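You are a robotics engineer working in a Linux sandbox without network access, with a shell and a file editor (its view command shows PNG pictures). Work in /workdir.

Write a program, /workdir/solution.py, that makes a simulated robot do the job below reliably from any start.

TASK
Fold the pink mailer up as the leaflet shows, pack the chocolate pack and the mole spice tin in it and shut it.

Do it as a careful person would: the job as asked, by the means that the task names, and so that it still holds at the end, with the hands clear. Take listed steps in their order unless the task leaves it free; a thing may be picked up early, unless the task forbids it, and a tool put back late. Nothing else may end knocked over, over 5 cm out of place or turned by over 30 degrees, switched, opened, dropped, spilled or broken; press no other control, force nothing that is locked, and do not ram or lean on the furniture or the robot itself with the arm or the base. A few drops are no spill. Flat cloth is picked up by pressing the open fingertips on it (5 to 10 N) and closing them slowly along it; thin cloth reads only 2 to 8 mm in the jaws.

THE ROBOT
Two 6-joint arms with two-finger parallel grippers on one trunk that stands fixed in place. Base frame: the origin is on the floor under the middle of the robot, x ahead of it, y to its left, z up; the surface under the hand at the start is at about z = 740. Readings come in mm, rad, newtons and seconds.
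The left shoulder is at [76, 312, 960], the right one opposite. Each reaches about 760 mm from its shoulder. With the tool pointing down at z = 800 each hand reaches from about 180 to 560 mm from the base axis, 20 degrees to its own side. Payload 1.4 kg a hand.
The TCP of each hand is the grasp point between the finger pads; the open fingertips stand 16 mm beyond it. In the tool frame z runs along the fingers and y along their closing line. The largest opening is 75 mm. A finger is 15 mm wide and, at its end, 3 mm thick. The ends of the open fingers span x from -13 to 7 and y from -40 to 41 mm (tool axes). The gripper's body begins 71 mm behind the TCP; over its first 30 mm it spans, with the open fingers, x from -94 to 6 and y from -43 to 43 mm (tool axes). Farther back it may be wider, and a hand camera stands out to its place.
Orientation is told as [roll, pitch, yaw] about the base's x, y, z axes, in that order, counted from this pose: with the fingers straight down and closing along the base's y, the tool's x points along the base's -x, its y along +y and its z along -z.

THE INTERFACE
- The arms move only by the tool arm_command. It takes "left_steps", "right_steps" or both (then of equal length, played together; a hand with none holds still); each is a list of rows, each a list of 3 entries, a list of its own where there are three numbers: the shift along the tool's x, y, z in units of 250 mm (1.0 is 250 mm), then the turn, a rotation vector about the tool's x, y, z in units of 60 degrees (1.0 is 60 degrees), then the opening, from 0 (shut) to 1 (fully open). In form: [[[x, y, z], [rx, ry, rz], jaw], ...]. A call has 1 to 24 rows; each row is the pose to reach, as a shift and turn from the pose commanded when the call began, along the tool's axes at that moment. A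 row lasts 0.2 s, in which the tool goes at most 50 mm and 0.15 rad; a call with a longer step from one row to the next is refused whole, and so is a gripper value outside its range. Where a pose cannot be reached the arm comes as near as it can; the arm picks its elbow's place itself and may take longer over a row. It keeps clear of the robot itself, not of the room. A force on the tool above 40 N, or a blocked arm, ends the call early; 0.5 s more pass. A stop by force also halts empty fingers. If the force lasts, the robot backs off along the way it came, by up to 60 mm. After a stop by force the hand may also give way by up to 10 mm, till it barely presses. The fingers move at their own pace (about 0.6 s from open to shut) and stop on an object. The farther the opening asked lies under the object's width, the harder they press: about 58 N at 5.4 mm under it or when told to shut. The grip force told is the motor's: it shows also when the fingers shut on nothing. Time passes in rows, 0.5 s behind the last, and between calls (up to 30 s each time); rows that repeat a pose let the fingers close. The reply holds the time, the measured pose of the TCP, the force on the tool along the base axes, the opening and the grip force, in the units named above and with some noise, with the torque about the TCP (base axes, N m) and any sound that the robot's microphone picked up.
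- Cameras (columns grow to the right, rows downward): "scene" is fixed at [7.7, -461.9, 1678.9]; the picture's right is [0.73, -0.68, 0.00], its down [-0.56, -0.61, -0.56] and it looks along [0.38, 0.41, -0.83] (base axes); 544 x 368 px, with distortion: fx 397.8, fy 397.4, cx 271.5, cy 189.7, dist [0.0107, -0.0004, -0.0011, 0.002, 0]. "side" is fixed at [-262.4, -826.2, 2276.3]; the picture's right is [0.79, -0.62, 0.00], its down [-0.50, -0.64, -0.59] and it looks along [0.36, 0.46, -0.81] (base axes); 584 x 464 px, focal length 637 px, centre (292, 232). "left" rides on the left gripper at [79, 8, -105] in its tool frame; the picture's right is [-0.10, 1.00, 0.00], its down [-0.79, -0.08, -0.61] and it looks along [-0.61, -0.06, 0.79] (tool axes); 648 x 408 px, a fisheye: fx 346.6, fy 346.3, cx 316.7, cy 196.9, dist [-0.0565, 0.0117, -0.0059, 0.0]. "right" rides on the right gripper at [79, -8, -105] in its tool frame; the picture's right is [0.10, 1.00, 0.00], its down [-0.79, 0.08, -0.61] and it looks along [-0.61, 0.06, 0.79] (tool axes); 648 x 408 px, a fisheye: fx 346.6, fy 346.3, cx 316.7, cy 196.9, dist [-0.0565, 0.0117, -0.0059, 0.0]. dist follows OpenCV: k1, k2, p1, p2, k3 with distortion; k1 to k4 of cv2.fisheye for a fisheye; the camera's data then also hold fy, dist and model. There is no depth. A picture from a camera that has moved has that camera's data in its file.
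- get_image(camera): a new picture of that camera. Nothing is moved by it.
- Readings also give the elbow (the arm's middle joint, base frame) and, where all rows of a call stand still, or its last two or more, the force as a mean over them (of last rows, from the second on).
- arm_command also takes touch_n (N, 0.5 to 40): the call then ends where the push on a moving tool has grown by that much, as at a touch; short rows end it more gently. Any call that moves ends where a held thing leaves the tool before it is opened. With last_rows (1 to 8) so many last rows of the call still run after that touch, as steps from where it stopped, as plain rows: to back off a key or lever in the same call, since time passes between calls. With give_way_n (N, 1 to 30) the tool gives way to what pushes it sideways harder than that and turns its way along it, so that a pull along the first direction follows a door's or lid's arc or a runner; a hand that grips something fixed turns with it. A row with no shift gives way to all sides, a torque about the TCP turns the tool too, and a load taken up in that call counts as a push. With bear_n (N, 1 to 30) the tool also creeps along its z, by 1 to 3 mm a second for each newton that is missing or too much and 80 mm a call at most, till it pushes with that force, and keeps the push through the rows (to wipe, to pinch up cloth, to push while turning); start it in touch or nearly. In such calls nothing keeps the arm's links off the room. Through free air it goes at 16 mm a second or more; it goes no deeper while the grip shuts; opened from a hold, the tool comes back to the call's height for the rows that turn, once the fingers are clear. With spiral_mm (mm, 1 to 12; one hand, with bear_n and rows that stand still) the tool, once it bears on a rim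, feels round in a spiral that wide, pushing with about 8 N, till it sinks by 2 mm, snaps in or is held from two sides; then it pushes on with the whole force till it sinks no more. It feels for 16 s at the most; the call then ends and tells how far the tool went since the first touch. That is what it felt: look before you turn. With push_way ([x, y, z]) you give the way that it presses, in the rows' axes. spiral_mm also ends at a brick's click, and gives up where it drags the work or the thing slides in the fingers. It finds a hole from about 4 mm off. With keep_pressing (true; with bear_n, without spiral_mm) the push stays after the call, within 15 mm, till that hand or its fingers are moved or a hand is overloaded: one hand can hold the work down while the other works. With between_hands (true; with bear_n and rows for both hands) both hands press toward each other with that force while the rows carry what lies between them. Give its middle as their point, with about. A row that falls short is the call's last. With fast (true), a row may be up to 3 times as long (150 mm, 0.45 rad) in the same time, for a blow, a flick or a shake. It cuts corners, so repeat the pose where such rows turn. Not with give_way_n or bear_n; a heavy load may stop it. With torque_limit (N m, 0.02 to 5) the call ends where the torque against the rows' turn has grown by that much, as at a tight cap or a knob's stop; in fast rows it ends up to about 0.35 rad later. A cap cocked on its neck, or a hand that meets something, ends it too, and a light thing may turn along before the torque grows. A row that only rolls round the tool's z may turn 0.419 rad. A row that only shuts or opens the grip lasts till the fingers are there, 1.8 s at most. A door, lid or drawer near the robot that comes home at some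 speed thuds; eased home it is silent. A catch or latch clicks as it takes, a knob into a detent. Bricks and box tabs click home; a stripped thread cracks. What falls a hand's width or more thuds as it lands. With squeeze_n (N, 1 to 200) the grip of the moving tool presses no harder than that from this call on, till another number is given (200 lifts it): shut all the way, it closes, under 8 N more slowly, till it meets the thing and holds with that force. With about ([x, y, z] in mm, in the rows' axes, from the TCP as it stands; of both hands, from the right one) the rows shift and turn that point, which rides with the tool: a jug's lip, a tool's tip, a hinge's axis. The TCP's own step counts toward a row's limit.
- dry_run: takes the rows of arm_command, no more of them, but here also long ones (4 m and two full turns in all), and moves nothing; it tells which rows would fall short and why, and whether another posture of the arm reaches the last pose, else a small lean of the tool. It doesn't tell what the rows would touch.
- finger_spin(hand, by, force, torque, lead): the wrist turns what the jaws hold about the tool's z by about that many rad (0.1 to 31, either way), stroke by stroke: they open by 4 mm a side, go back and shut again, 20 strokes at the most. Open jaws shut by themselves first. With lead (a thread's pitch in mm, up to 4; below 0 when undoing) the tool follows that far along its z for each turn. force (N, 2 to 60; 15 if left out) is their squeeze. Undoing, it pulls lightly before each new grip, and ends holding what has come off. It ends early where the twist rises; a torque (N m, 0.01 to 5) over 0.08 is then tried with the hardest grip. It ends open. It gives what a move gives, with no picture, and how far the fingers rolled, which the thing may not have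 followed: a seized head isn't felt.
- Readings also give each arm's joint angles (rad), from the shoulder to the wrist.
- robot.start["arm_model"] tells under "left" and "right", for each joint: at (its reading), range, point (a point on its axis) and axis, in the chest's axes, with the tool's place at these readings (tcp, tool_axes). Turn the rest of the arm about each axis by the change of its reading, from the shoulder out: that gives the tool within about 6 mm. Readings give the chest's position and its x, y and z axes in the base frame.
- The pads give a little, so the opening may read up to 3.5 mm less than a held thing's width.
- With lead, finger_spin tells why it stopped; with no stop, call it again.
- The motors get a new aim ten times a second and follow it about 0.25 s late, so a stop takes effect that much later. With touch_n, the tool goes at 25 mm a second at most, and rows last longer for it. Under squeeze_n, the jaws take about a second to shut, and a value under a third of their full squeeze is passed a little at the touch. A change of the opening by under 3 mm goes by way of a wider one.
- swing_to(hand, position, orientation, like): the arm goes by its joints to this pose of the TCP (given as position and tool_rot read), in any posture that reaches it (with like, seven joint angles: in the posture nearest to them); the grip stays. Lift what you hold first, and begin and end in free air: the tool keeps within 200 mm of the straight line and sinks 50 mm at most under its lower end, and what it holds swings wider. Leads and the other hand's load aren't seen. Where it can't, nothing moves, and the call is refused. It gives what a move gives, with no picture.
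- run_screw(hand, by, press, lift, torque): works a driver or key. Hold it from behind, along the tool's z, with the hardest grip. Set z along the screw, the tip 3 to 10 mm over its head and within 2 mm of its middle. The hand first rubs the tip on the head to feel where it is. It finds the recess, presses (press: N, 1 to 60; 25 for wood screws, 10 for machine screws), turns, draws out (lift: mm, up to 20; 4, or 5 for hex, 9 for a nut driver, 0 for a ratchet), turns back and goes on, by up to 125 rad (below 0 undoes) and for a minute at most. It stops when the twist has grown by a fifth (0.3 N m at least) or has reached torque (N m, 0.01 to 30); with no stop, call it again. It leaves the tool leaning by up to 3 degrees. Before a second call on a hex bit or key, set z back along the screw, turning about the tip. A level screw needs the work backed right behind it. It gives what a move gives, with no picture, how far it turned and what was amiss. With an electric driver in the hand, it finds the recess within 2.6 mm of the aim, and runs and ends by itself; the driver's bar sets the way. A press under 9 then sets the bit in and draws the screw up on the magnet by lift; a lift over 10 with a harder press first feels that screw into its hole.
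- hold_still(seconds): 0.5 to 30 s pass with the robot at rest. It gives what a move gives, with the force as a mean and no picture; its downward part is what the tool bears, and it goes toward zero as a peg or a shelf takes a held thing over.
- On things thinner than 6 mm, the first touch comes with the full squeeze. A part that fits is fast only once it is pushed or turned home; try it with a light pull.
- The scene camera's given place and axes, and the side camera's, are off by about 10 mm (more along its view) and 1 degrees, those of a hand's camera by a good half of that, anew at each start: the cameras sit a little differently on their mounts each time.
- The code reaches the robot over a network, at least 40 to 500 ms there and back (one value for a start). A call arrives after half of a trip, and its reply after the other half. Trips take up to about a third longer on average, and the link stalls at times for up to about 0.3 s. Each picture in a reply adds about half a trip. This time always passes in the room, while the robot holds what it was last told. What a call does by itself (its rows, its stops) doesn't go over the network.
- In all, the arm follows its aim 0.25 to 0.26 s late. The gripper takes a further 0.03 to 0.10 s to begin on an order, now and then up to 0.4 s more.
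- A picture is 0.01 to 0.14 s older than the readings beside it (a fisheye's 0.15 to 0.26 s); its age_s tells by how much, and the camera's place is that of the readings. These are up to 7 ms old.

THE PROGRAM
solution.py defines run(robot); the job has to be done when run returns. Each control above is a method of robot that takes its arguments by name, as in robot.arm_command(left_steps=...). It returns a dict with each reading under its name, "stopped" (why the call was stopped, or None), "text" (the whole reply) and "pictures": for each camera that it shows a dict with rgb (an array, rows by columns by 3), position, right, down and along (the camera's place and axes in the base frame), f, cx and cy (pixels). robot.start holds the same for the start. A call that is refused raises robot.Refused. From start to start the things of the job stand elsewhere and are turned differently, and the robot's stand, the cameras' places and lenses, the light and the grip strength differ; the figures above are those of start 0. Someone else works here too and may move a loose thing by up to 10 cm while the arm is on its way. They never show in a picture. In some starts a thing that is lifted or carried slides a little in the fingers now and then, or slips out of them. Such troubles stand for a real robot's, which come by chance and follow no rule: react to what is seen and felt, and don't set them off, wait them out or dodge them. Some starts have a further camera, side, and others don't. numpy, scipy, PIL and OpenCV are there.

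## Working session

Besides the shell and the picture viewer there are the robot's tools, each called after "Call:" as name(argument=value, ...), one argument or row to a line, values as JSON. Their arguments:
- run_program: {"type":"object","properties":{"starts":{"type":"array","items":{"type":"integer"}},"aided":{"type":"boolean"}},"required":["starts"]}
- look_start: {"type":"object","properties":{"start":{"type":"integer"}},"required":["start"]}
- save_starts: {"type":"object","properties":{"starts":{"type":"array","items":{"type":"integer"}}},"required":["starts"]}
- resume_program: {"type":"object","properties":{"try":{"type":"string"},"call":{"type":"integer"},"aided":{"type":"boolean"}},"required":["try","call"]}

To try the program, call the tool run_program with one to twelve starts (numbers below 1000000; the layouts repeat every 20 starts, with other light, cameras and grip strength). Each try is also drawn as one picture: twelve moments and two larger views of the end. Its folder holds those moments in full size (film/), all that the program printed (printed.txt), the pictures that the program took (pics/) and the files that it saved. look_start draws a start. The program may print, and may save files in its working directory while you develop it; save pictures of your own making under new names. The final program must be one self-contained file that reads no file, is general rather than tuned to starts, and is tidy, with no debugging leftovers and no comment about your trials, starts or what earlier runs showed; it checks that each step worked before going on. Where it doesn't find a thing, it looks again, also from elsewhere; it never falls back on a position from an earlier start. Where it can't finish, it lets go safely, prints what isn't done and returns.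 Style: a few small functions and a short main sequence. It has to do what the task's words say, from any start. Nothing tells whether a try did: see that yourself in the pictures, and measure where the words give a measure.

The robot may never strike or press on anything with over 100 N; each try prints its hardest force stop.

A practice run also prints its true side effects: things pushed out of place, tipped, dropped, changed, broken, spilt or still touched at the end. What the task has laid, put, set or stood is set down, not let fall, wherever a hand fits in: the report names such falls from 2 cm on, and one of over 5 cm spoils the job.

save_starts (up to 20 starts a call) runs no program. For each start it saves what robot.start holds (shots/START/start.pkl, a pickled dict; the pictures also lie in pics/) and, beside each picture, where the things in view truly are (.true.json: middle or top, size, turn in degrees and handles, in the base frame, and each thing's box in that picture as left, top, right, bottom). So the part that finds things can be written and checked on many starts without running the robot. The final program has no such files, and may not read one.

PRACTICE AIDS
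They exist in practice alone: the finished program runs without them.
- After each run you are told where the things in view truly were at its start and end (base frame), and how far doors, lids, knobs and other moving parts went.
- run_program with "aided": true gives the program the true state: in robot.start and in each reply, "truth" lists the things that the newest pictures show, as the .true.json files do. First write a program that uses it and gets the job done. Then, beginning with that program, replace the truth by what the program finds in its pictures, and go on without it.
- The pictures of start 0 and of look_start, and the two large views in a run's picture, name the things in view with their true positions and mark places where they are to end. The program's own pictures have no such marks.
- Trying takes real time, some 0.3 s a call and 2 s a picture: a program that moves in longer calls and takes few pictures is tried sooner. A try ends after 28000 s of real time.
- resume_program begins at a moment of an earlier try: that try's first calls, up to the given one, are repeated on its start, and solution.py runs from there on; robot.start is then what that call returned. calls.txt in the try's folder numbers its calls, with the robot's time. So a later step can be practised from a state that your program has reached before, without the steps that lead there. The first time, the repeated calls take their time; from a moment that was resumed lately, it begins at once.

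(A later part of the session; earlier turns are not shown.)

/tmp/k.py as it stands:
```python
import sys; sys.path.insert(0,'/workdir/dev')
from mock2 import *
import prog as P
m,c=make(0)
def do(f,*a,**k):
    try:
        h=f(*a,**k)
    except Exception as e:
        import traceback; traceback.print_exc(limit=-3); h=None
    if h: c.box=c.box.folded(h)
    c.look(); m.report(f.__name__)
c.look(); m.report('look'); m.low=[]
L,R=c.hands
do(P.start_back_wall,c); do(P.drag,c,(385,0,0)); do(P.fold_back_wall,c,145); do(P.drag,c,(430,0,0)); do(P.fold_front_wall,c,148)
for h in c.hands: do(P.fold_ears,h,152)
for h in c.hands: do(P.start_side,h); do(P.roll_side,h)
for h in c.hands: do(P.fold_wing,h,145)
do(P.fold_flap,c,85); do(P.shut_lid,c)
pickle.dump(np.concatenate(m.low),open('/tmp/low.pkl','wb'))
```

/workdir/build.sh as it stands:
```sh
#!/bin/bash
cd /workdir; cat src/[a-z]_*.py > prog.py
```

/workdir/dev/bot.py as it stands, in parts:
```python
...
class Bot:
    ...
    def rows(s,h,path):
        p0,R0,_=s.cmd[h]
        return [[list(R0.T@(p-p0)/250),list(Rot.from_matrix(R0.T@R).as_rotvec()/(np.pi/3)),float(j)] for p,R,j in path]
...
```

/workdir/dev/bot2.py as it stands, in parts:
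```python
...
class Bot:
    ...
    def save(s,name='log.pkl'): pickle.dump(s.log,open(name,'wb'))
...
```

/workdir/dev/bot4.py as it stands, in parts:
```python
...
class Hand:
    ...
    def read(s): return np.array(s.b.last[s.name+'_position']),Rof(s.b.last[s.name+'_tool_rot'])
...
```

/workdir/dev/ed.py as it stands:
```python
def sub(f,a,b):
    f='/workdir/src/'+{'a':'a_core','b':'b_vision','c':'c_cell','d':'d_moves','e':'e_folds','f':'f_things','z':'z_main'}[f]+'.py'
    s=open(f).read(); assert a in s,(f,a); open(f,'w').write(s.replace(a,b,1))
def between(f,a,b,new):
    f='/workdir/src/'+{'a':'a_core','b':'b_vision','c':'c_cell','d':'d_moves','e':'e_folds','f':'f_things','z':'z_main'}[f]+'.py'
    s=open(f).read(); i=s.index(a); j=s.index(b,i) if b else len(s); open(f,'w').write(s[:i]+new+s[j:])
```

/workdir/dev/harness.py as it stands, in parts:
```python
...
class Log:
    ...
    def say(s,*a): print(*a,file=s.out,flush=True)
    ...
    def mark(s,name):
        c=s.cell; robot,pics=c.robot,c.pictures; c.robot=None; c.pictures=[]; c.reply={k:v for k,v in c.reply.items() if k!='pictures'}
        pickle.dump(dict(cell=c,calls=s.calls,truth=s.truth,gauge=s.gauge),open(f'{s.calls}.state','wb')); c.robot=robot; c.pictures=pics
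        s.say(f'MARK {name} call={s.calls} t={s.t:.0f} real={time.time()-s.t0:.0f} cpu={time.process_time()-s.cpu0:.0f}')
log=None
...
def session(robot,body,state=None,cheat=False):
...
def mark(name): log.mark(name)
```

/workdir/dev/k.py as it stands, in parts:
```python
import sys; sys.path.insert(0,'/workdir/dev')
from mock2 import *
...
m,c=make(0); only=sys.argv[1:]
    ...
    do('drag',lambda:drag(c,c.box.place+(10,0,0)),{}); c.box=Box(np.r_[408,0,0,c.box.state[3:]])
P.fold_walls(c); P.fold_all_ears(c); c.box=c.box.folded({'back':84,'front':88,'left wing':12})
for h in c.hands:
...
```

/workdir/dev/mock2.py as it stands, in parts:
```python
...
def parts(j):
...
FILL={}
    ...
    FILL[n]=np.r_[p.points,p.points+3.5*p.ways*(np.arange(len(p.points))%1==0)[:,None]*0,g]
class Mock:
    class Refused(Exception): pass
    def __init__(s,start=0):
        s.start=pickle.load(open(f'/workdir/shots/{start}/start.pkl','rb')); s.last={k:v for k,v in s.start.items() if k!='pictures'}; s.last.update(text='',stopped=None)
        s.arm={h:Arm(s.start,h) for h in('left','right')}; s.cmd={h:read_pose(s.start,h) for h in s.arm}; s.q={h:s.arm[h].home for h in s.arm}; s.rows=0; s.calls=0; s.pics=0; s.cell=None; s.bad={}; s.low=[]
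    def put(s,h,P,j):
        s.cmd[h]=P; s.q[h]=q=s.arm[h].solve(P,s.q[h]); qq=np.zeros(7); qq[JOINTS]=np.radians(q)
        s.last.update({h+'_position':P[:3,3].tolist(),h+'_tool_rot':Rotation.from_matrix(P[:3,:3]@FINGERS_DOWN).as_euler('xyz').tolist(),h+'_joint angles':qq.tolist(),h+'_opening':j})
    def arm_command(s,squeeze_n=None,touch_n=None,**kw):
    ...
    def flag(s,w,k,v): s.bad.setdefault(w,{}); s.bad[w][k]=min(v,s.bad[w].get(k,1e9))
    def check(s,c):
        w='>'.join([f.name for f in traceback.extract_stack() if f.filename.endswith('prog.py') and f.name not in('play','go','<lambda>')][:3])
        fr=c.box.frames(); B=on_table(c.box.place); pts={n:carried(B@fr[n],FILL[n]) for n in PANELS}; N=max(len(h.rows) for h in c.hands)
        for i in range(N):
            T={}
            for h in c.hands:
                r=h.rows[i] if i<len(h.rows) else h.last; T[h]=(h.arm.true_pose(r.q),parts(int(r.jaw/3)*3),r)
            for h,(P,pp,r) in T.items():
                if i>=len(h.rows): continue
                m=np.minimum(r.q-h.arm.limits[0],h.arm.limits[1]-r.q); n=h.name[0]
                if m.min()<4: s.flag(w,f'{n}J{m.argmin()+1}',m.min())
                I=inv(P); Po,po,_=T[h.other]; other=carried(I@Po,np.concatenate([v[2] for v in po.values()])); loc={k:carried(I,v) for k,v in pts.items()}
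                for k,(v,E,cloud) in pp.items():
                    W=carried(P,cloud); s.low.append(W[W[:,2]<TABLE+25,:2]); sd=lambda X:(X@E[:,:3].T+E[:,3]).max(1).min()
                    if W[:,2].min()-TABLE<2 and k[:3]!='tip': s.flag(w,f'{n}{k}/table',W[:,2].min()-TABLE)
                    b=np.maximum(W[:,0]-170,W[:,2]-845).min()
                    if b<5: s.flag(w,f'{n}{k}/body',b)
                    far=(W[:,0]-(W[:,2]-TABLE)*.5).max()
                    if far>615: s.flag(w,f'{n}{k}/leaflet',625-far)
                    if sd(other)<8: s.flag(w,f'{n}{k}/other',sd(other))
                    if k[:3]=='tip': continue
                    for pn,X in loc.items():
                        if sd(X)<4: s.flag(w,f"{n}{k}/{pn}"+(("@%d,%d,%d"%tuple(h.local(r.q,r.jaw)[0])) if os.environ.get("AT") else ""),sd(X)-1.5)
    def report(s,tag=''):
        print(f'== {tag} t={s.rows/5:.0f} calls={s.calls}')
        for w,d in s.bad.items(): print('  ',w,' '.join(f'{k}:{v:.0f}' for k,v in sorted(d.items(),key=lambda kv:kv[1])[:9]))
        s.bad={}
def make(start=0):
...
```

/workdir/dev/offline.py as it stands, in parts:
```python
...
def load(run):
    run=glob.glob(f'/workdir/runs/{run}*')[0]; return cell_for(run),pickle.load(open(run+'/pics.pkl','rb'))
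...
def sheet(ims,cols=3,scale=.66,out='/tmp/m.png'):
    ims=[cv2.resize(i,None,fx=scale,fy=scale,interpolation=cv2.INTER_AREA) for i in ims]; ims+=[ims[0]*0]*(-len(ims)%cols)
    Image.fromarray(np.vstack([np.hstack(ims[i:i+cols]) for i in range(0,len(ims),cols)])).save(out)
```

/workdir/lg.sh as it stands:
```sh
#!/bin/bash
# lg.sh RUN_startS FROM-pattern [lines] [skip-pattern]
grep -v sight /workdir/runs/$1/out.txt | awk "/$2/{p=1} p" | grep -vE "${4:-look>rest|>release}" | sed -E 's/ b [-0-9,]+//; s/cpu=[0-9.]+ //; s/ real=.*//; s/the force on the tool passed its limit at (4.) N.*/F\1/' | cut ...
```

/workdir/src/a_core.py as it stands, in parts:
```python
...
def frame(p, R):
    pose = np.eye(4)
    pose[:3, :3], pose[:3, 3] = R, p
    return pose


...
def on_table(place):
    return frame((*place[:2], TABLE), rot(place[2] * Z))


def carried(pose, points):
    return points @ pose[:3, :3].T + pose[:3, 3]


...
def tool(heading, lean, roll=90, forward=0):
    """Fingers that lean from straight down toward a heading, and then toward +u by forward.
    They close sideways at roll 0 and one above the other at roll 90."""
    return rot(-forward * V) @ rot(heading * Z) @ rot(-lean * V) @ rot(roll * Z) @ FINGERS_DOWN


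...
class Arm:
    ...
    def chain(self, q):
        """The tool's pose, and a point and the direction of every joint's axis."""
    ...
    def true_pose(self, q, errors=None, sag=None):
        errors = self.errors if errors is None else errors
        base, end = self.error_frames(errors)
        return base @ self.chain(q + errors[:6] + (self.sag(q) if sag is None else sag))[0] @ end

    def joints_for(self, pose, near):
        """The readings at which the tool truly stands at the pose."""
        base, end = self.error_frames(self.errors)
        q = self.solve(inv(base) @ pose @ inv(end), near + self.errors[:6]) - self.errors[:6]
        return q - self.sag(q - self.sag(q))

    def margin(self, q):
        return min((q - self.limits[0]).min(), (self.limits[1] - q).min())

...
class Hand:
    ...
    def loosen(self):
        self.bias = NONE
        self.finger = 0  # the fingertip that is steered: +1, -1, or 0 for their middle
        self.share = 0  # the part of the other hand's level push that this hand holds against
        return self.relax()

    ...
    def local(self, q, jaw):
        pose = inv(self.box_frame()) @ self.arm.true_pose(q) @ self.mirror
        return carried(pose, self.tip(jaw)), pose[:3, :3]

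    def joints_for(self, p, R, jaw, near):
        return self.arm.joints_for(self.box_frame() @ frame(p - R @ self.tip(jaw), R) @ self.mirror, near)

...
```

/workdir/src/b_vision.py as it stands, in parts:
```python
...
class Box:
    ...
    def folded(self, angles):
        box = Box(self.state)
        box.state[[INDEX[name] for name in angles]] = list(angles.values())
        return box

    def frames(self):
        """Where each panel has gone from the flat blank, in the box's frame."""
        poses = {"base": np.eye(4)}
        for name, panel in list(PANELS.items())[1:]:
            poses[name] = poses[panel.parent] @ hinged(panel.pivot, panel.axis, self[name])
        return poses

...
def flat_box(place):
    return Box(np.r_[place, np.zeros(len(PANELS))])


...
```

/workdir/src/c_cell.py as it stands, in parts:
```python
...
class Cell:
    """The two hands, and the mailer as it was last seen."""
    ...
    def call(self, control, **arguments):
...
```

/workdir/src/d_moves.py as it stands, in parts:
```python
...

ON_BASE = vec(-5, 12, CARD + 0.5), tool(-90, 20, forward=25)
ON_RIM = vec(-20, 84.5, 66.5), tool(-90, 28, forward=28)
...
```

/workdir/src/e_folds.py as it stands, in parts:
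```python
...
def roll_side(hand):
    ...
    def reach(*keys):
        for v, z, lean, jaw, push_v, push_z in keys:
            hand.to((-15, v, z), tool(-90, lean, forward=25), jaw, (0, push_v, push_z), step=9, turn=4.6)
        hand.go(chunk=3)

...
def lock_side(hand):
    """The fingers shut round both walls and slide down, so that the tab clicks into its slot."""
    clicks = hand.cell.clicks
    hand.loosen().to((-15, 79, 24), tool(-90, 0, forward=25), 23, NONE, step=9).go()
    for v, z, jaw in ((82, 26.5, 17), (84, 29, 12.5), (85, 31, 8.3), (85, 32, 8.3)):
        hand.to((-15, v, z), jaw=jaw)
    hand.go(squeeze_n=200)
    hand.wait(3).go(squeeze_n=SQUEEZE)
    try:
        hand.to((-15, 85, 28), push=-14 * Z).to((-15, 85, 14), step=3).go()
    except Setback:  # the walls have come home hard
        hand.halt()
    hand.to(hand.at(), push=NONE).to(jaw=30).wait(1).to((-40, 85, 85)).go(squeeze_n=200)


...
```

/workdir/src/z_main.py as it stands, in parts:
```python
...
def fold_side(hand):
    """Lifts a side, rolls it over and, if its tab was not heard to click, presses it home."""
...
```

```bash
cd /workdir; python3 - <<'E'
import sys; sys.path.insert(0,'/workdir/dev')
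from ed import *
sub('d','ON_BASE = vec(-5, 12, CARD + 0.5), tool(-90, 20, forward=25)','ON_BASE = vec(-8, 3, CARD + 0.5), tool(-90, 14, forward=25)')
E
./build.sh; AT=1 python3 dev/k.py roll_side drag 2>&1 | grep -E "==|hold|lock|other|drag" | cut -c1-250
cat > solution.py <<'E'
import sys,os; sys.path.insert(0,'/workdir/dev')
from harness import *
import prog as P, harness as H
old=Cell.dwell
def dw(c,s):
    old(c,s); c.call('get_image',camera='scene'); c.call('get_image',camera='right')
def body(c):
    H.log.say(os.getcwd(),list(c.robot.start))
    Cell.dwell=dw; P.fold_side(c.left); Cell.dwell=old; mark('left'); P.fold_side(c.right); mark('tray')
def run(robot): session(robot,body,'069_start2/296',cheat=True)
E
```

```text
== roll_side t=63 calls=37
   roll_side>lock_side lfing-/front@-27,91,4:-7 lfing-/left front ear@-27,91,4:-5 lfing-/left front ear@-23,89,7:-3 lfing-/front@-23,89,7:-2 lfing-/left front ear@-19,87,10:-1 lfing-/front@-31,89,31:0 lfing-/left front ear@-15,85,25:1 lfing-/left fro
== drag t=77 calls=43
   drag lrack/left inner@1,3,3:1 lrail/left inner@1,3,3:1 lrack/left inner@-4,3,3:1 lrail/left inner@-4,3,3:1 lrail/left inner@-8,3,3:1 lrail/left inner@-1,3,3:1 lrack/left inner@-1,3,3:1 lrack/left inner@-8,3,3:1 lrail/left inner@-8,1,1:2
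== drag t=91 calls=49
== roll_side t=130 calls=73
   roll_side>lock_side rfing+/front@-27,91,4:-7 rfing+/right front ear@-27,91,4:-5 rfing+/right front ear@-23,89,7:-3 rfing+/front@-23,89,7:-2 rfing+/right front ear@-19,87,10:-1 rfing+/front@-31,89,31:0 rfing+/right front ear@-15,85,25:1 rfing+/righ
== drag t=140 calls=79
   drag rrack/right inner@-1,3,3:1 rrail/right inner@-1,3,3:1 rrack/right inner@-8,3,3:1 rrail/right inner@-8,3,3:1 rrack/right inner@1,3,3:1 rrail/right inner@1,3,3:1 rrack/right inner@-4,3,3:1 rrail/right inner@-4,3,3:1 rrack/right inner@-8,3,6:2
== drag t=150 calls=85
```

Call:
resume_program(
  try="069_start2",
  call=296,
  aided=true,
)

```text
start 2: the program ran to its end; ended at 779 s after 148 calls; force stops 2, the hardest at 40 N; side effects: none; picture: runs/070_start2/film.png
truly, at the start (base frame, mm): pink mailer middle [336.0, 191.0, 741.0], turned -114.0 degrees; chocolate pack middle [547.0, 422.0, 750.0], turned -157.0 degrees; pink mailer inside top [340.0, 189.0, 743.0], turned -114.0 degrees; mole spice tin middle [462.0, -102.0, 750.0], turned -119.0 degrees; pink mailer left front ear middle [307.0, 323.0, 741.0], turned to -0.0 degrees (shut 90.0, open 0.0); pink mailer left outer wall middle [386.0, 300.0, 741.0], turned to -0.0 degrees (shut 90.0, open 0.0); pink mailer left wall top middle [400.0, 332.0, 741.0], turned to -0.0 degrees (shut 90.0, open 0.0); pink mailer left inner wall middle [415.0, 363.0, 741.0], turned to -0.0 degrees (shut 90.0, open 0.0); pink mailer front wall middle [261.0, 225.0, 741.0], turned to 0.0 degrees (shut 90.0, open 0.0); pink mailer left back ear middle [455.0, 255.0, 741.0], turned to 0.0 degrees (shut 90.0, open 0.0); pink mailer back wall middle [412.0, 156.0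, 741.0], turned to -0.0 degrees (shut 90.0, open 0.0); pink mailer right front ear middle [218.0, 127.0, 741.0], turned to -0.0 degrees (shut 90.0, open 0.0); pink mailer right outer wall middle [287.0, 82.0, 741.0], turned to -0.0 degrees (shut 90.0, open 0.0); pink mailer left lid wing middle [527.0, 214.0, 741.0], turned to 0.0 degrees (shut 90.0, open 0.0); pink mailer lid middle [486.0, 123.0, 741.0], turned to -0.0 degrees (shut 90.0, open 0.0); pink mailer right wall top middle [272.0, 50.0, 741.0], turned to -0.0 degrees (shut 90.0, open 0.0)
truly, at the end (base frame, mm): pink mailer middle [414.0, 6.0, 742.0], turned -93.0 degrees; chocolate pack middle [547.0, 422.0, 750.0], turned -157.0 degrees; pink mailer inside top [418.0, 6.0, 743.0], turned -93.0 degrees; mole spice tin middle [549.0, -248.0, 750.0], turned -143.0 degrees; pink mailer left inner wall middle [420.0, 104.0, 806.0], turned to 64.6 degrees (shut 90.0, open 0.0); pink mailer left wall top middle [422.0, 133.0, 794.0], turned to 47.9 degrees (shut 90.0, open 0.0); pink mailer right front ear middle [379.0, -77.0, 773.0], turned to 88.9 degrees (shut 90.0, open 0.0); pink mailer left front ear middle [389.0, 94.0, 773.0], turned to 87.1 degrees (shut 90.0, open 0.0); pink mailer left outer wall middle [421.0, 114.0, 766.0], turned to 50.8 degrees (shut 90.0, open 0.0); pink mailer right lid wing middle [484.0, -98.0, 852.0], turned to 0.0 degrees (shut 90.0, open 0.0); pink mailer right wall top middle [405.0, -148.0, 742.0], turned to 0.2 degrees (shut 90.0, open 0.0); pink mailer left lid wing middle [482.0, 97.0, 855.0], turned to 38.9 degrees (shut 90.0, open 0.0); pink mailer right outer wall middle [407.0, -114.0, 741.0], turned to -0.0 degrees (shut 90.0, open 0.0); pink mailer right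 inner wall middle [403.0, -182.0, 742.0], turned to -0.1 degrees (shut 90.0, open 0.0); pink mailer right back ear middle [445.0, -78.0, 776.0], turned to 96.4 degrees (shut 90.0, open 0.0); pink mailer left back ear middle [455.0, 90.0, 776.0], turned to 85.8 degrees (shut 90.0, open 0.0)
truly, parts that move: pink mailer left front ear turns from 90 (shut) to 0 (open) degrees: -0 at the start, -28.7 to 153.2 on the way, 87.1 at the end; pink mailer left outer wall turns from 90 (shut) to 0 (open) degrees: -0 at the start, -5.3 to 90.4 on the way, 50.8 at the end; pink mailer left wall top turns from 90 (shut) to 0 (open) degrees: -0 at the start, -0 to 94.5 on the way, 47.9 at the end; pink mailer left inner wall turns from 90 (shut) to 0 (open) degrees: -0 at the start, -0.1 to 120.2 on the way, 64.6 at the end; pink mailer front wall turns from 90 (shut) to 0 (open) degrees: 0 at the start, 0 to 147.3 on the way, 87.1 at the end; pink mailer left back ear turns from 90 (shut) to 0 (open) degrees: 0 at the start, -23.7 to 158.5 on the way, 85.8 at the end; pink mailer back wall turns from 90 (shut) to 0 (open) degrees: -0 at the start, -0 to 145 on the way, 78.1 at the end; pink mailer right front ear turns from 90 (shut) to 0 (open) degrees: -0 at the start, -28.5 to 158.3 on the way, 88.9 at the end
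```

```bash
cd /workdir; head -1 runs/070_start2/out.txt | cut -c1-300; ./lg.sh 070_start2 'MARK' 75 | sed -E 's/(attempt|roll_side)>//' | cut -c1-140
```

```text
/workdir/runs/070_start2 ['stopped', 'text', 't', 'left_position', 'left_tool_rot', 'left_wrist_force', 'left_wrist_torque', 'left_opening', 'left_gripper_force', 'left_joint angles', 'left_elbow', 'right_position', 'right_tool_rot', 'right_wrist_force', 'right_wrist_torque', 'right_opening', 'right
MARK roll_side call=296 t=538
297 hold: r -10.4,6.2,0.4 e 2,-3,3 r1 F -3,3,27 j0 FW=81 BW=66 LFE=87 LBE=93 LLW=11 LOW=9 LWT=21 LIW=1 RFE=89 RBE=97 box=-1,-2,-0 choc=547,4
298 hold: r -10.4,6.2,0.3 e 2,-3,4 r1 F -4,3,26 j0 
299 swing_back_wall: l 122.3,67.4,56.6 e 1,1,-0 r0 F -6,-1,3 j0 box=-1,-1,-0
300 swing_back_wall>fold: l 102.0,67.0,76.0 e 1,1,-1 r1 F 3,0,-2 j0 BW=68
301 swing_back_wall>fold: l 76.8,68.7,88.1 e 2,-1,-1 r1 F 3,0,-1 j0 BW=77
302 swing_back_wall>fold: l 62.4,68.0,88.5 e -2,0,3 r1 F -1,-2,1 j0 BW=86
303 swing_back_wall>fold: l 62.3,68.0,88.6 e -2,0,3 r1 F 8,2,0 j0 
 dwell box=0,-1,-0
307 swing_back_wall>fold: l 91.3,67.3,80.4 e 2,1,1 r1 F 6,1,-2 j0 BW=85
308 swing_back_wall: l 37.8,225.5,107.3 e 2,0,3 r1 F 4,3,-2 j0 
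309 swing_front_wall: l -89.9,69.0,41.6 e 7,1,1 r1 F -1,0,4 j0 
310 swing_front_wall>fold: l -70.4,69.8,49.3 e -1,0,0 r0 F 1,0,-3 j0 FW=85
311 swing_front_wall>fold: l -61.8,71.0,51.6 e -1,-1,1 r1 F -1,1,-3 j0 FW=93
312 swing_front_wall>fold: l -62.1,71.0,51.6 e -1,-1,1 r0 F 1,0,-2 j0 
 dwell 
316 swing_front_wall>fold: l -61.9,70.9,51.5 e -1,-1,1 r0 F -2,1,-0 j0 
317 swing_front_wall: l -48.2,181.9,97.4 e -2,-2,3 r1 F -1,0,-2 j0 FW=87
318 roll_side: l -12.9,199.1,7.5 e -2,-1,2 r1 F 2,1,-2 j0 
319 reach: l -13.6,184.4,30.6 e -1,1,0 r1 F 2,1,-2 j0 LOW=14 LWT=24 LIW=2
320 reach: l -15.6,170.9,52.2 e 1,1,0 r0 F 2,3,-3 j0 LOW=23 LWT=30 LIW=4
321 reach: l -17.7,157.7,75.3 e 3,1,-1 r1 F 3,1,-2 j0 LOW=33 LWT=35 LIW=6
322 reach: l -17.4,134.9,85.4 e 2,1,-0 r1 F 4,4,0 j0 LOW=45 LWT=40 LIW=7
323 reach: l -17.0,111.8,95.1 e 2,1,1 r0 F 2,1,-1 j0 LOW=61 LWT=38
324 reach: l -14.0,93.0,95.8 e -1,-1,-1 r1 F -4,1,1 j49 LFE=88 LOW=74 LWT=37 LIW=6
325 reach: l -11.6,73.8,86.2 e -3,-1,1 r1 F -4,1,3 j54 LFE=90 LOW=90 LWT=36
326 reach: l -11.8,64.3,77.2 e -3,-4,3 r2 F -3,3,3 j43 LWT=60 LIW=9
327 reach: l -16.4,55.9,61.9 e 1,-2,3 r1 F -3,2,3 j48 LFE=89 LOW=89 LWT=91
328 reach: l -10.0,58.7,53.0 e -5,-3,-1 r1 F -2,6,5 j42 BW=84 lid=-1 LBE=89 LLW=12 LOW=88 LWT=94 LIW=26
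329 reach: l -8.2,67.2,40.0 e -7,-8,1 r3 F 1,4,5 j35 g4 lid=-2 LBE=90 LLW=15 LOW=89 LIW=60 box=1,-1,-1
  EXTRA ['stopped in row 3 (left hand): the held thing left the tool; the commanded pose is now the measured one']
331 reach: l -16.1,66.6,30.1 e 1,-3,0 r3 F 0,4,2 j28 g2 lid=-1 LFE=90 LBE=91 LOW=90 LWT=91 LIW=62 RBE=96 box=3,3,-6
332 reach: l -17.6,67.8,26.2 e 3,-3,1 r2 F 3,3,3 j26 g2 LBE=90 LWT=92 LIW=65
  EXTRA ['the left forearm leant on something, up to 16 N']
333 lock_side: l -15.8,82.9,26.1 e 1,-4,-2 r2 F -3,12,2 j22 g5 lid=-2 LWT=90 LIW=73
  EXTRA ['the left forearm leant on something, up to 15 N', 'stopped in row 3 (right hand): F40
334 lock_side: l -14.1,89.5,27.5 e -1,-4,4 r2 F -3,5,0 j9.8 g15 BW=83 LWT=69 LIW=111 box=4,3,-6
SETBACK stopped in row 3 (right hand): F40
  EXTRA ['the left forearm leant on something, up to 6 N']
335 back_off: l -61.7,85.1,128.0 e 2,4,2 r1 F 0,0,-2 j19 BW=82 lid=-1 LFE=87 LOW=51 LWT=53 LIW=56 box=2,4,-3
336 back_off: r -53.7,30.1,125.4 e 4,0,5 r1 F 0,0,-2 j0 
  SEE q=0.68 at 416.2,5.8,-3.4 err 0.5,0.1,0.6 FW=83(-4) BW=79(-3) lid=3(+4) LFE=88 LBE=91 LLW=15 LOW=51 LWT=53 LIW=57 RFE=90 RBE=99(+2) RLW
MARK roll_side call=341 t=601
342 hold: r -11.0,4.2,-0.1 e 3,-1,4 r1 F -3,2,26 j0 box=0,0,-1
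343 hold: r -11.0,4.2,-0.1 e 3,-1,4 r1 F -3,3,27 j0 
344 swing_back_wall: l 109.6,67.7,68.2 e 2,0,1 r1 F 5,0,-2 j0 
345 swing_back_wall>fold: l 91.1,67.4,83.2 e 0,1,-1 r1 F 2,0,0 j0 
346 swing_back_wall>fold: l 66.9,68.4,88.7 e 2,0,1 r0 F 10,2,-2 j0 BW=84
347 swing_back_wall>fold: l 63.8,67.1,90.3 e -3,1,1 r1 F -1,-1,1 j0 BW=86
348 swing_back_wall>fold: l 63.2,67.6,90.3 e -3,0,1 r2 F 9,0,-0 j0 
 dwell 
352 swing_back_wall>fold: l 90.2,67.1,76.4 e 3,1,5 r1 F 0,0,-2 j0 BW=85
353 swing_back_wall: l 39.1,225.2,108.7 e 1,0,1 r0 F 5,2,-1 j0 
354 swing_front_wall: l -86.4,70.6,43.5 e 3,-1,-1 r1 F -1,0,-1 j0 
355 swing_front_wall>fold: l -69.6,70.8,50.4 e -2,-1,-1 r1 F 0,-1,-3 j0 
356 swing_front_wall>fold: l -68.1,68.9,51.3 e 5,1,1 r2 F -2,1,-1 j0 FW=88 LWT=56 LIW=55
357 swing_front_wall>fold: l -67.2,70.1,51.2 e 4,0,1 r2 F -5,1,2 j0 
 dwell 
361 swing_front_wall>fold: l -67.1,70.3,51.3 e 4,0,1 r2 F -4,2,2 j0 LOW=52 LWT=57
362 swing_front_wall: l -47.8,179.7,101.2 e -2,0,-1 r1 F -3,-2,2 j0 FW=87 LOW=51 LWT=53
363 roll_side: l -12.1,133.2,7.0 e -3,2,-2 r2 F 3,1,-1 j75 LOW=53 LWT=59 LIW=59
364 reach: l -16.7,122.7,22.5 e 2,6,-7 r3 F 3,1,-2 j75 LOW=51 LWT=53 LIW=56
365 reach: l -16.7,114.7,33.3 e 2,4,-2 r2 F 2,1,-2 j75 LOW=58 box=0,1,-1
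366 reach: l -16.8,102.2,41.2 e 2,1,1 r0 F 2,1,-2 j75 LFE=88 LOW=76
367 reach: l -16.2,92.0,43.2 e 1,-1,2 r1 F -3,3,0 j75 LFE=89 LOW=89
368 reach: l -22.3,59.5,74.6 e -3,-7,8 r3 F -1,1,-2 j59 LFE=88 LOW=74
369 reach: l -13.1,61.0,60.9 e -2,-7,4 r2 F -1,0,2 j48 LBE=97 LOW=78 LWT=52 LIW=65
  EXTRA ['stopped in row 3 (left hand): the held thing left the tool; the commanded pose is now the measured one']
371 reach: l -10.1,59.6,52.6 e -5,-4,-1 r1 F 0,5,7 j41 LFE=89 LBE=91 LLW=16 LOW=83 LIW=74 box=1,1,-1
372 reach: l -6.9,64.8,41.1 e -8,-5,-1 r3 F 3,1,1 j36 g4 BW=80 lid=0 LBE=89 LLW=26 LOW=88 LWT=60 LIW=88 box=2,1,-1
  EXTRA ['stopped in row 3 (left hand): the held thing left the tool; the commanded pose is now the measured one']
374 reach: l -20.8,64.9,28.6 e 6,-1,2 r2 F -4,4,4 j28 BW=77 lid=-3 LLW=57 LOW=89 LWT=65 LIW=91 box=3,2,-3
375 reach: l -20.5,66.1,25.9 e 6,-1,1 r1 F -5,5,3 j26 g2 LLW=63 LIW=94
  EXTRA ['the left forearm leant on something, up to 10 N']
376 lock_side: l -17.5,80.9,25.5 e 2,-2,-2 r1 F -2,7,3 j22 g2 lid=-4 LLW=67 LWT=64 LIW=100
```

```bash
cd /workdir; python3 - <<'E'
import sys; sys.path.insert(0,'dev')
from offline import *
P=pickle.load(open('runs/070_start2/pics.pkl','rb'))
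ims=[]
for e in P[:4]:
    im=cv2.imdecode(e['data']['png'],1); print(e['cam'],e['call'],im.shape)
    if e['cam']=='scene': im=cv2.resize(im[60:264,110:434],None,fx=2,fy=2,interpolation=cv2.INTER_CUBIC)
    ims.append(im)
sheet(ims,2,1.0)
E
ls runs/070_start2/film; grep -n "leant" runs/069*/out.txt runs/05*/out.txt runs/06[0-5]*/out.txt | head
```

```text
scene 305 (368, 544, 3)
right 306 (408, 648, 3)
scene 314 (368, 544, 3)
right 315 (408, 648, 3)
00_0s.png
01_38s.png
02_66s.png
03_106s.png
04_151s.png
05_193s.png
06_275s.png
07_342s.png
08_475s.png
09_617s.png
10_663s.png
11_779s.png
```

View /tmp/m.png

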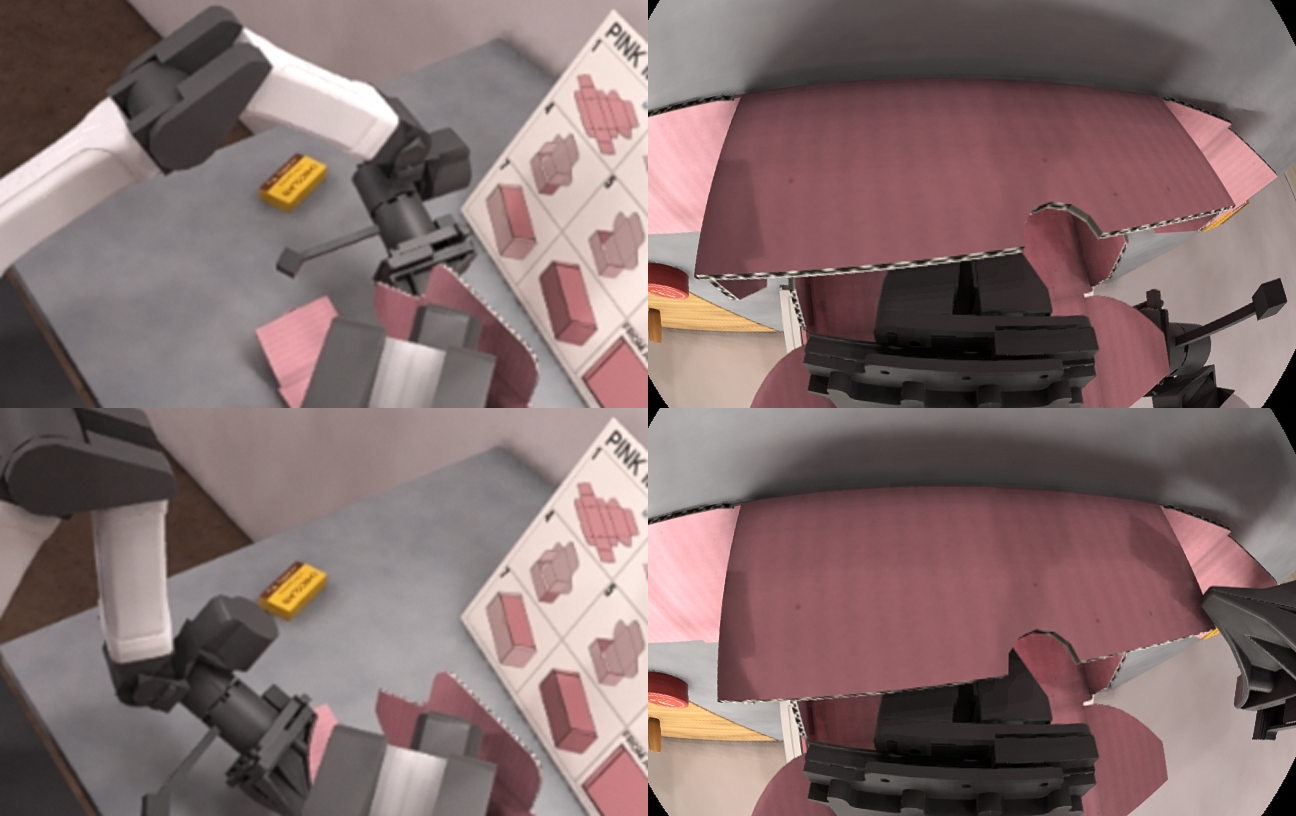

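```bash
cd /workdir; python3 - <<'E'
import sys; sys.path.insert(0,'dev')
from mock2 import *
m,c=make(0); c.box=flat_box((414,0,0))
def show(h,p,R,tag):
    q=h.joints_for(vec(*p),R,0,h.arm.home); P,pts,ax=h.arm.chain(q); o=vec(414,0,740)
    print(tag,'q',q.round(0)); print('   J4',pts[3]-o,'J5',pts[4]-o,'ax5',ax[4].round(2).tolist(),'J6',pts[5]-o,'ax6',ax[5].round(2).tolist()); return P,pts,ax
show(c.right,(-10,6,0),tool(-90,14,forward=25),'holder new')
show(c.right,(-9,13,0),tool(-90,20,forward=25),'holder old')
for v,z,l in ((75,45,31),(77,33,15),(85,28,0)): P,pts,ax=show(c.left,(-15,v,z),tool(-90,l,forward=25),f'work {l}')
print(carried(inv(P),pts))
print(c.left.arm.limits)
E
python3 - <<'E'
from PIL import Image
import glob
ims=[Image.open(f) for f in ['/workdir/runs/070_start2/film/09_617s.png','/workdir/runs/070_start2/film/10_663s.png']]
print(ims[0].size); w,h=ims[0].size; o=Image.new('RGB',(2*w,h))
for i,im in enumerate(ims): o.paste(im,(i*w,0))
o.save('/tmp/m.png')
E
```

```text
holder new q [ 39.  39. 110.   2.  94.  35.]
   J4 [-69.9 -72.4 249.4] J5 [-14.8 -28.1 204.2] ax5 [-0.68, -0.54, -0.49] J6 [-26.7 -40.7 154.2] ax6 [0.42, 0.25, -0.87]
holder old q [ 35.  37. 115.  -5.  87.  32.]
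   J4 [-70.7 -98.2 241.9] J5 [-11.1 -55.7 201. ] ax5 [-0.69, -0.49, -0.54] J6 [-23.6 -62.5 150. ] ax6 [0.41, 0.35, -0.84]
work 31 q [ 22.  25. 127.  -8.  70.  22.]
   J4 [-77.8 185.6 270.2] J5 [ -8.3 156.7 233.1] ax5 [0.75, -0.31, 0.58] J6 [-24.7 150.6 183.1] ax6 [-0.38, 0.52, 0.76]
work 15 q [ 30.  26. 122.   2.  89.  27.]
   J4 [-78.6 142.4 280.2] J5 [-16.8 107.  235.9] ax5 [0.75, -0.43, 0.5] J6 [-31.6 114.6 185.7] ax6 [-0.42, 0.27, 0.87]
work 0 q [ 35.  30. 114.  14. 104.  33.]
   J4 [-71.8 100.5 285.6] J5 [-19.4  63.4 231.7] ax5 [0.76, -0.54, 0.37] J6 [-33.9  84.3 185.3] ax6 [-0.44, 0.01, 0.9]
[[ 245.9  215.9 -267. ]
 [ 213.4  204.  -296.6]
 [  16.6  125.1 -453.9]
 [ -53.7   15.3 -237.9]
 [ -77.2  -21.3 -166.3]
 [ -44.     0.  -131. ]]
[[-148.  -88.    2.  -88.    2. -118.]
 [ 173.  118.  175.   88.  178.  118.]]
(640, 400)
```

View /tmp/m.png

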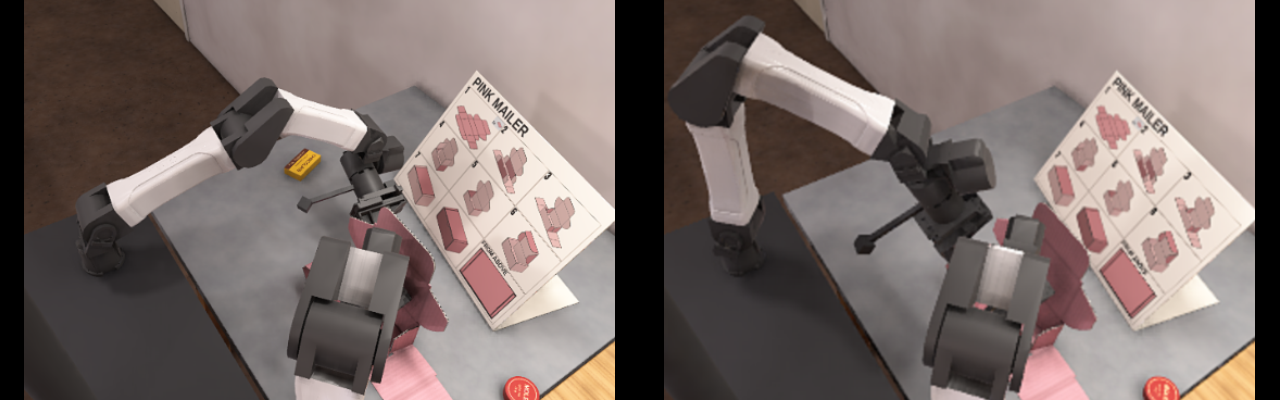

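```bash
cd /workdir
python3 - <<'E'
s=open('/workdir/dev/mock2.py').read()
s=s.replace("class Mock:",'''CYL=np.array([(30*np.cos(a),30*np.sin(a),z) for a in np.arange(8)*np.pi/4 for z in (-70,62)]); CYL=(CYL,ConvexHull(CYL).equations,np.r_[CYL,CYL*(1,1,0)+(0,0,30),[(0,0,62)]])
def bodies(h,q,jaw):
    P=h.arm.true_pose(q); o={k:(P,*v) for k,v in parts(int(jaw/3)*3).items()}; _,pts,ax=h.arm.chain(q); d=ax[4]*np.sign((pts[4]-pts[5])@ax[4])
    o['j5']=(frame(pts[4],np.c_[ax[5],np.cross(d,ax[5]),d]),*CYL); return o
def dist(body,X):
    return (carried(inv(body[0]),X)@body[2][:,:3].T+body[2][:,3]).max(1).min()
def cloud(B): return np.concatenate([carried(b[0],b[3]) for b in B.values()])
class Mock:''')
i=s.index("                r=h.rows[i] if i<len(h.rows) else h.last; T[h]"); j=s.index("    def report")
s=s[:i]+'''                r=h.rows[i] if i<len(h.rows) else h.last; T[h]=(bodies(h,r.q,r.jaw),r)
            for h,(B_,r) in T.items():
                if i>=len(h.rows): continue
                m=np.minimum(r.q-h.arm.limits[0],h.arm.limits[1]-r.q); n=h.name[0]
                if m.min()<4: s.flag(w,f'{n}J{m.argmin()+1}',m.min())
                other=cloud(T[h.other][0])
                for k,b in B_.items():
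                    W=carried(b[0],b[3]); s.low.append(W[W[:,2]<TABLE+25,:2])
                    if W[:,2].min()-TABLE<2 and k[:3]!='tip': s.flag(w,f'{n}{k}/table',W[:,2].min()-TABLE)
                    g=np.maximum(W[:,0]-170,W[:,2]-845).min()
                    if g<5: s.flag(w,f'{n}{k}/body',g)
                    far=(W[:,0]-(W[:,2]-TABLE)*.5).max()
                    if far>615: s.flag(w,f'{n}{k}/leaflet',625-far)
                    if dist(b,other)<15: s.flag(w,f'{n}{k}/other',dist(b,other))
                    if k[:3]=='tip': continue
                    for pn,X in pts.items():
                        d=dist(b,X)
                        if d<MARGIN: s.flag(w,f"{n}{k}/{pn}"+(("@%d,%d,%d"%tuple(h.local(r.q,r.jaw)[0])) if os.environ.get("AT") else ""),d-1.5)
'''+s[j:]
s=s.replace("FILL={}","MARGIN=float(os.environ.get('MARGIN',4)); FILL={}")
open('/workdir/dev/mock2.py','w').write(s)
E
cat > /tmp/o.py <<'E'
import sys; sys.path.insert(0,'/workdir/dev')
from mock2 import *
from scipy.optimize import minimize
m,c=make(0); c.box=flat_box((408,0,0)).folded({'back':87,'front':90,'left wing':12,'right wing':12,**{f'{s} {e} ear':90 for s in('left','right') for e in('front','back')},'right outer':90,'right rim':90,'right inner':90})
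def fill(box,names):
    fr=box.frames(); return np.concatenate([carried(on_table(box.place)@fr[n],FILL[n]) for n in names])
fixed={'rim':fill(c.box,['right rim','right inner']),'front':fill(c.box,['front']),'lid':fill(c.box,['back','lid','flap','left wing','right wing']),
 'sweep':np.concatenate([fill(c.box.folded({'left outer':90,'left rim':a,'left inner':b}),['left inner']) for a,b in((60,9),(85,10),(90,27),(90,45))])}
L=c.left; W=[bodies(L,L.joints_for(vec(-15,v,z),tool(-90,l,forward=25),0,L.arm.home),j) for v,z,l,j in((85,31,0,9),(85,14,0,9),(79,24,0,23),(65+13,27,6,26),(58+16,44-7,24,36))]
W+=[bodies(L,L.joints_for(vec(-40,85,85),tool(-90,0,forward=25),0,L.arm.home),30)]
def gaps(x):
    R=c.right; q=R.joints_for(vec(x[0],x[1],3),tool(-90,x[2],x[4],x[3]),0,R.arm.home); B=bodies(R,q,0)
    g={k:min(dist(b,X) for b in B.values())-1.5 for k,X in fixed.items()}; C=cloud(B)
    g['hand']=min(dist(b,C) for w in W for b in w.values()); g['J']=R.arm.margin(q); return g
def f(x):
    g=gaps(x); return -min(g['rim']+2,g['front']+2,g['lid']-2,g['sweep']-4,g['hand']/2-4,g['J'])+.02*(x[2]+x[3])
for x in ((-10,6,14,25,90),(-9,13,20,25,90),(-5,25,22,25,90)): print(x,{k:round(v) for k,v in gaps(x).items()})
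for x0 in ((-9,13,20,25,90),(0,10,20,35,110),(-5,5,25,25,60)):
    r=minimize(f,x0,method='Nelder-Mead',options=dict(maxfev=300,initial_simplex=np.r_[[x0],x0+np.diag([6,8,6,6,15])])); print(r.x.round(0),{k:round(v) for k,v in gaps(r.x).items()})
E
time python3 /tmp/o.py
```

```text
(-10, 6, 14, 25, 90) {'rim': 11, 'front': 6, 'lid': 7, 'sweep': 6, 'hand': -20, 'J': 64}
(-9, 13, 20, 25, 90) {'rim': -3, 'front': 7, 'lid': 3, 'sweep': 18, 'hand': 1, 'J': 59}
(-5, 25, 22, 25, 90) {'rim': -8, 'front': 11, 'lid': -2, 'sweep': 27, 'hand': 16, 'J': 57}
[ 4. -8. 26. 35. 96.] {'rim': 2, 'front': 2, 'lid': 6, 'sweep': 10, 'hand': 15, 'J': 53}
[11. -5. 24. 38. 98.] {'rim': 2, 'front': 2, 'lid': 6, 'sweep': 10, 'hand': 15, 'J': 52}
[-7.  8. 28. 26. 64.] {'rim': -2, 'front': -1, 'lid': 3, 'sweep': 12, 'hand': 8, 'J': 56}
real	0m8.809s
user	0m8.813s
sys	0m0.196s
```

```bash
cd /workdir; python3 - <<'E'
import sys; sys.path.insert(0,'/workdir/dev')
from ed import *
sub('d','ON_BASE = vec(-8, 3, CARD + 0.5), tool(-90, 14, forward=25)','ON_BASE = vec(7, -9, CARD + 0.5), tool(-90, 26, 96, 35)')
sub('e','''            hand.to((-15, v, z), tool(-90, lean, forward=25), jaw, (0, push_v, push_z), step=9, turn=4.6)
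''','''            shy = min(lean, 40) / 5  # keeps the gripper's body off the wing
            hand.to((-16 - shy, v, z), tool(-90, lean, forward=26 + shy), jaw, (0, push_v, push_z), step=9, turn=4.6)
''')
sub('e','hand.loosen().to((-15, 79, 24), tool(-90, 0, forward=25), 23','hand.loosen().to((-15, 79, 24), tool(-90, 0, forward=26), 23')
s=open('dev/k.py').read().replace("'back':84,'front':88","'back':86,'front':88"); open('dev/k.py','w').write(s)
E
./build.sh; MARGIN=6 python3 dev/k.py 2>&1 | cut -c1-200 | grep -v ">release"
```

```text
== start_back_wall l t=44 calls=19
== fold_back_wall l t=87 calls=38
   fold_walls>fold_back_wall>hold rrack/front:4 rj5/other:14
   fold_walls>fold_back_wall>swing_back_wall lfing-/left wing:-11 lfing+/left wing:-9 lrail/leaflet:8
== start_front_wall l t=137 calls=60
   fold_walls>start_front_wall>hold rj5/flap:1
   fold_walls>start_front_wall>raise_ear lfing+/left inner:2
   fold_walls>start_front_wall>fold ltip-/other:10
== fold_front_wall l t=175 calls=77
   fold_walls>fold_front_wall>hold rj5/flap:-25 rrail/flap:-2 rrack/lid:-2 rrack/back:-1 rrail/lid:-1 rrack/flap:4
   fold_walls>fold_front_wall>swing_front_wall lfing+/left front ear:-4 lfing-/left front ear:-4
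   fold_walls>look>rest rrail/flap:-2
== fold_ears l t=225 calls=104
   fold_all_ears>fold_ears>hold rrail/lid:3 rrail/right wing:4
   fold_all_ears>fold_ears>fold_ear lrack/left wing:-4 lrail/left wing:-0 lfing-/left back ear:-0 lfing+/left back ear:-0 lfing+/left front ear:2 lrack/left front ear:3 lfing-/left front ear:4 lcam/bo
== fold_ears r t=276 calls=131
   fold_all_ears>fold_ears>hold lrail/left wing:4 lrail/lid:4
   fold_all_ears>fold_ears>fold_ear rrack/right wing:-4 rrail/right wing:-0 rfing+/right back ear:-0 rfing-/right back ear:-0 rfing-/right front ear:2 rrack/right front ear:3 rfing+/right front ear:4 
== start_side t=302 calls=142
   start_side>hold rrail/lid:4
== roll_side t=363 calls=179
   roll_side>hold rrail/lid:4
   roll_side>swing_back_wall>fold lfing-/left wing:3 lfing+/left wing:3
   roll_side>swing_front_wall lrail/left inner:-1 lcam/body:4
   roll_side>swing_front_wall>fold lrail/left inner:0
   roll_side>reach lfing+/left inner:-1 lfing-/left inner:-1
   roll_side>lock_side lfing-/front:-9 lfing-/left front ear:-5 lfing+/left front ear:1 lfing+/front:4 lj5/other:11
== drag t=377 calls=185
   drag lrail/left inner:-10 lrack/left inner:-4 lrail/left wing:-2 lrail/lid:-2 lrail/front:3
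== roll_again t=435 calls=220
   roll_side>hold rrail/lid:4
   roll_side>swing_back_wall>fold lfing-/left wing:3 lfing+/left wing:3
   roll_side>swing_front_wall lcam/body:4
   roll_side>swing_front_wall>fold lfing+/left rim:3 lfing+/left inner:3
   roll_side>reach lfing+/left inner:-6 lfing-/left inner:-5 lfing+/left rim:-5 lfing+/left outer:1
   roll_side>lock_side lfing-/left inner:-11 lfing+/left inner:-10 lfing-/front:-9 lfing-/left front ear:-5 lfing+/left outer:-1 lfing+/left rim:1 lfing+/left front ear:1 lfing+/front:4 lj5/other:11
== seat_side t=447 calls=227
== drag t=461 calls=233
== start_side t=487 calls=244
   start_side>hold lrail/left inner:2 lrail/left rim:2
== roll_side t=526 calls=268
   roll_side>hold lrail/left inner:2 lrail/left rim:2
   roll_side>reach rfing+/right inner:-1 rfing-/right inner:-1
   roll_side>lock_side rfing+/front:-9 rfing+/right front ear:-5 rfing-/right front ear:1 rfing-/front:4 rj5/other:11
== drag t=537 calls=274
   drag rrail/right inner:-10 rrack/right inner:-4 rrail/right wing:-2 rrail/lid:-2 rrail/front:3
== roll_again t=573 calls=296
   roll_side>hold lrail/left inner:2 lrail/left rim:2
   roll_side>reach rfing-/right inner:-6 rfing+/right inner:-6 rfing-/right rim:-5 rfing-/right outer:0
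   roll_side>lock_side rfing+/right inner:-11 rfing-/right inner:-10 rfing+/front:-9 rfing+/right front ear:-5 rfing-/right outer:-1 rfing-/right rim:1 rfing-/right front ear:1 rfing-/front:4 rj5/othe
== seat_side t=585 calls=303
== drag t=595 calls=309
== fold_wing l t=630 calls=325
   close_lid>fold_wing rfing-/flap:-10 rrack/flap:3
== fold_wing r t=665 calls=341
   close_lid>fold_wing lfing+/flap:-10 lrack/flap:3
== fold_flap l t=697 calls=354
   close_lid>fold_flap lfing+/flap:-1
== shut_lid l t=735 calls=370
   close_lid>shut_lid lfing+/flap:-13 lfing+/lid:-7 lrack/flap:-4 lfing+/left wing:1 lfing-/flap:2
```

```bash
cd /workdir; cat >> dev/harness.py <<'E'
def state_of(robot):
    import glob,re
    n=os.getcwd().split('start')[-1]
    for f in sorted(glob.glob(f'/workdir/runs/*_start{n}/out.txt'),reverse=True):
        for call,t in re.findall(r'MARK .* call=(\d+) t=(\d+)',open(f).read()):
            if abs(int(t)-robot.start['t'])<1.2:
                s=f.split('/')[-2]+'/'+call; r=pickle.load(open(f'/workdir/runs/{s}.state','rb'))['cell'].reply
                if norm(np.subtract(r['left_position'],robot.start['left_position']))<1.5: return s
E
cat > solution.py <<'E'
import sys,os; sys.path.insert(0,'/workdir/dev')
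from harness import *
import prog as P, harness as H
def body(c):
    P.fold_side(c.left); mark('left'); P.fold_side(c.right); mark('tray')
def run(robot): session(robot,body,state_of(robot),cheat=True)
E
```

```text
(no output)
```

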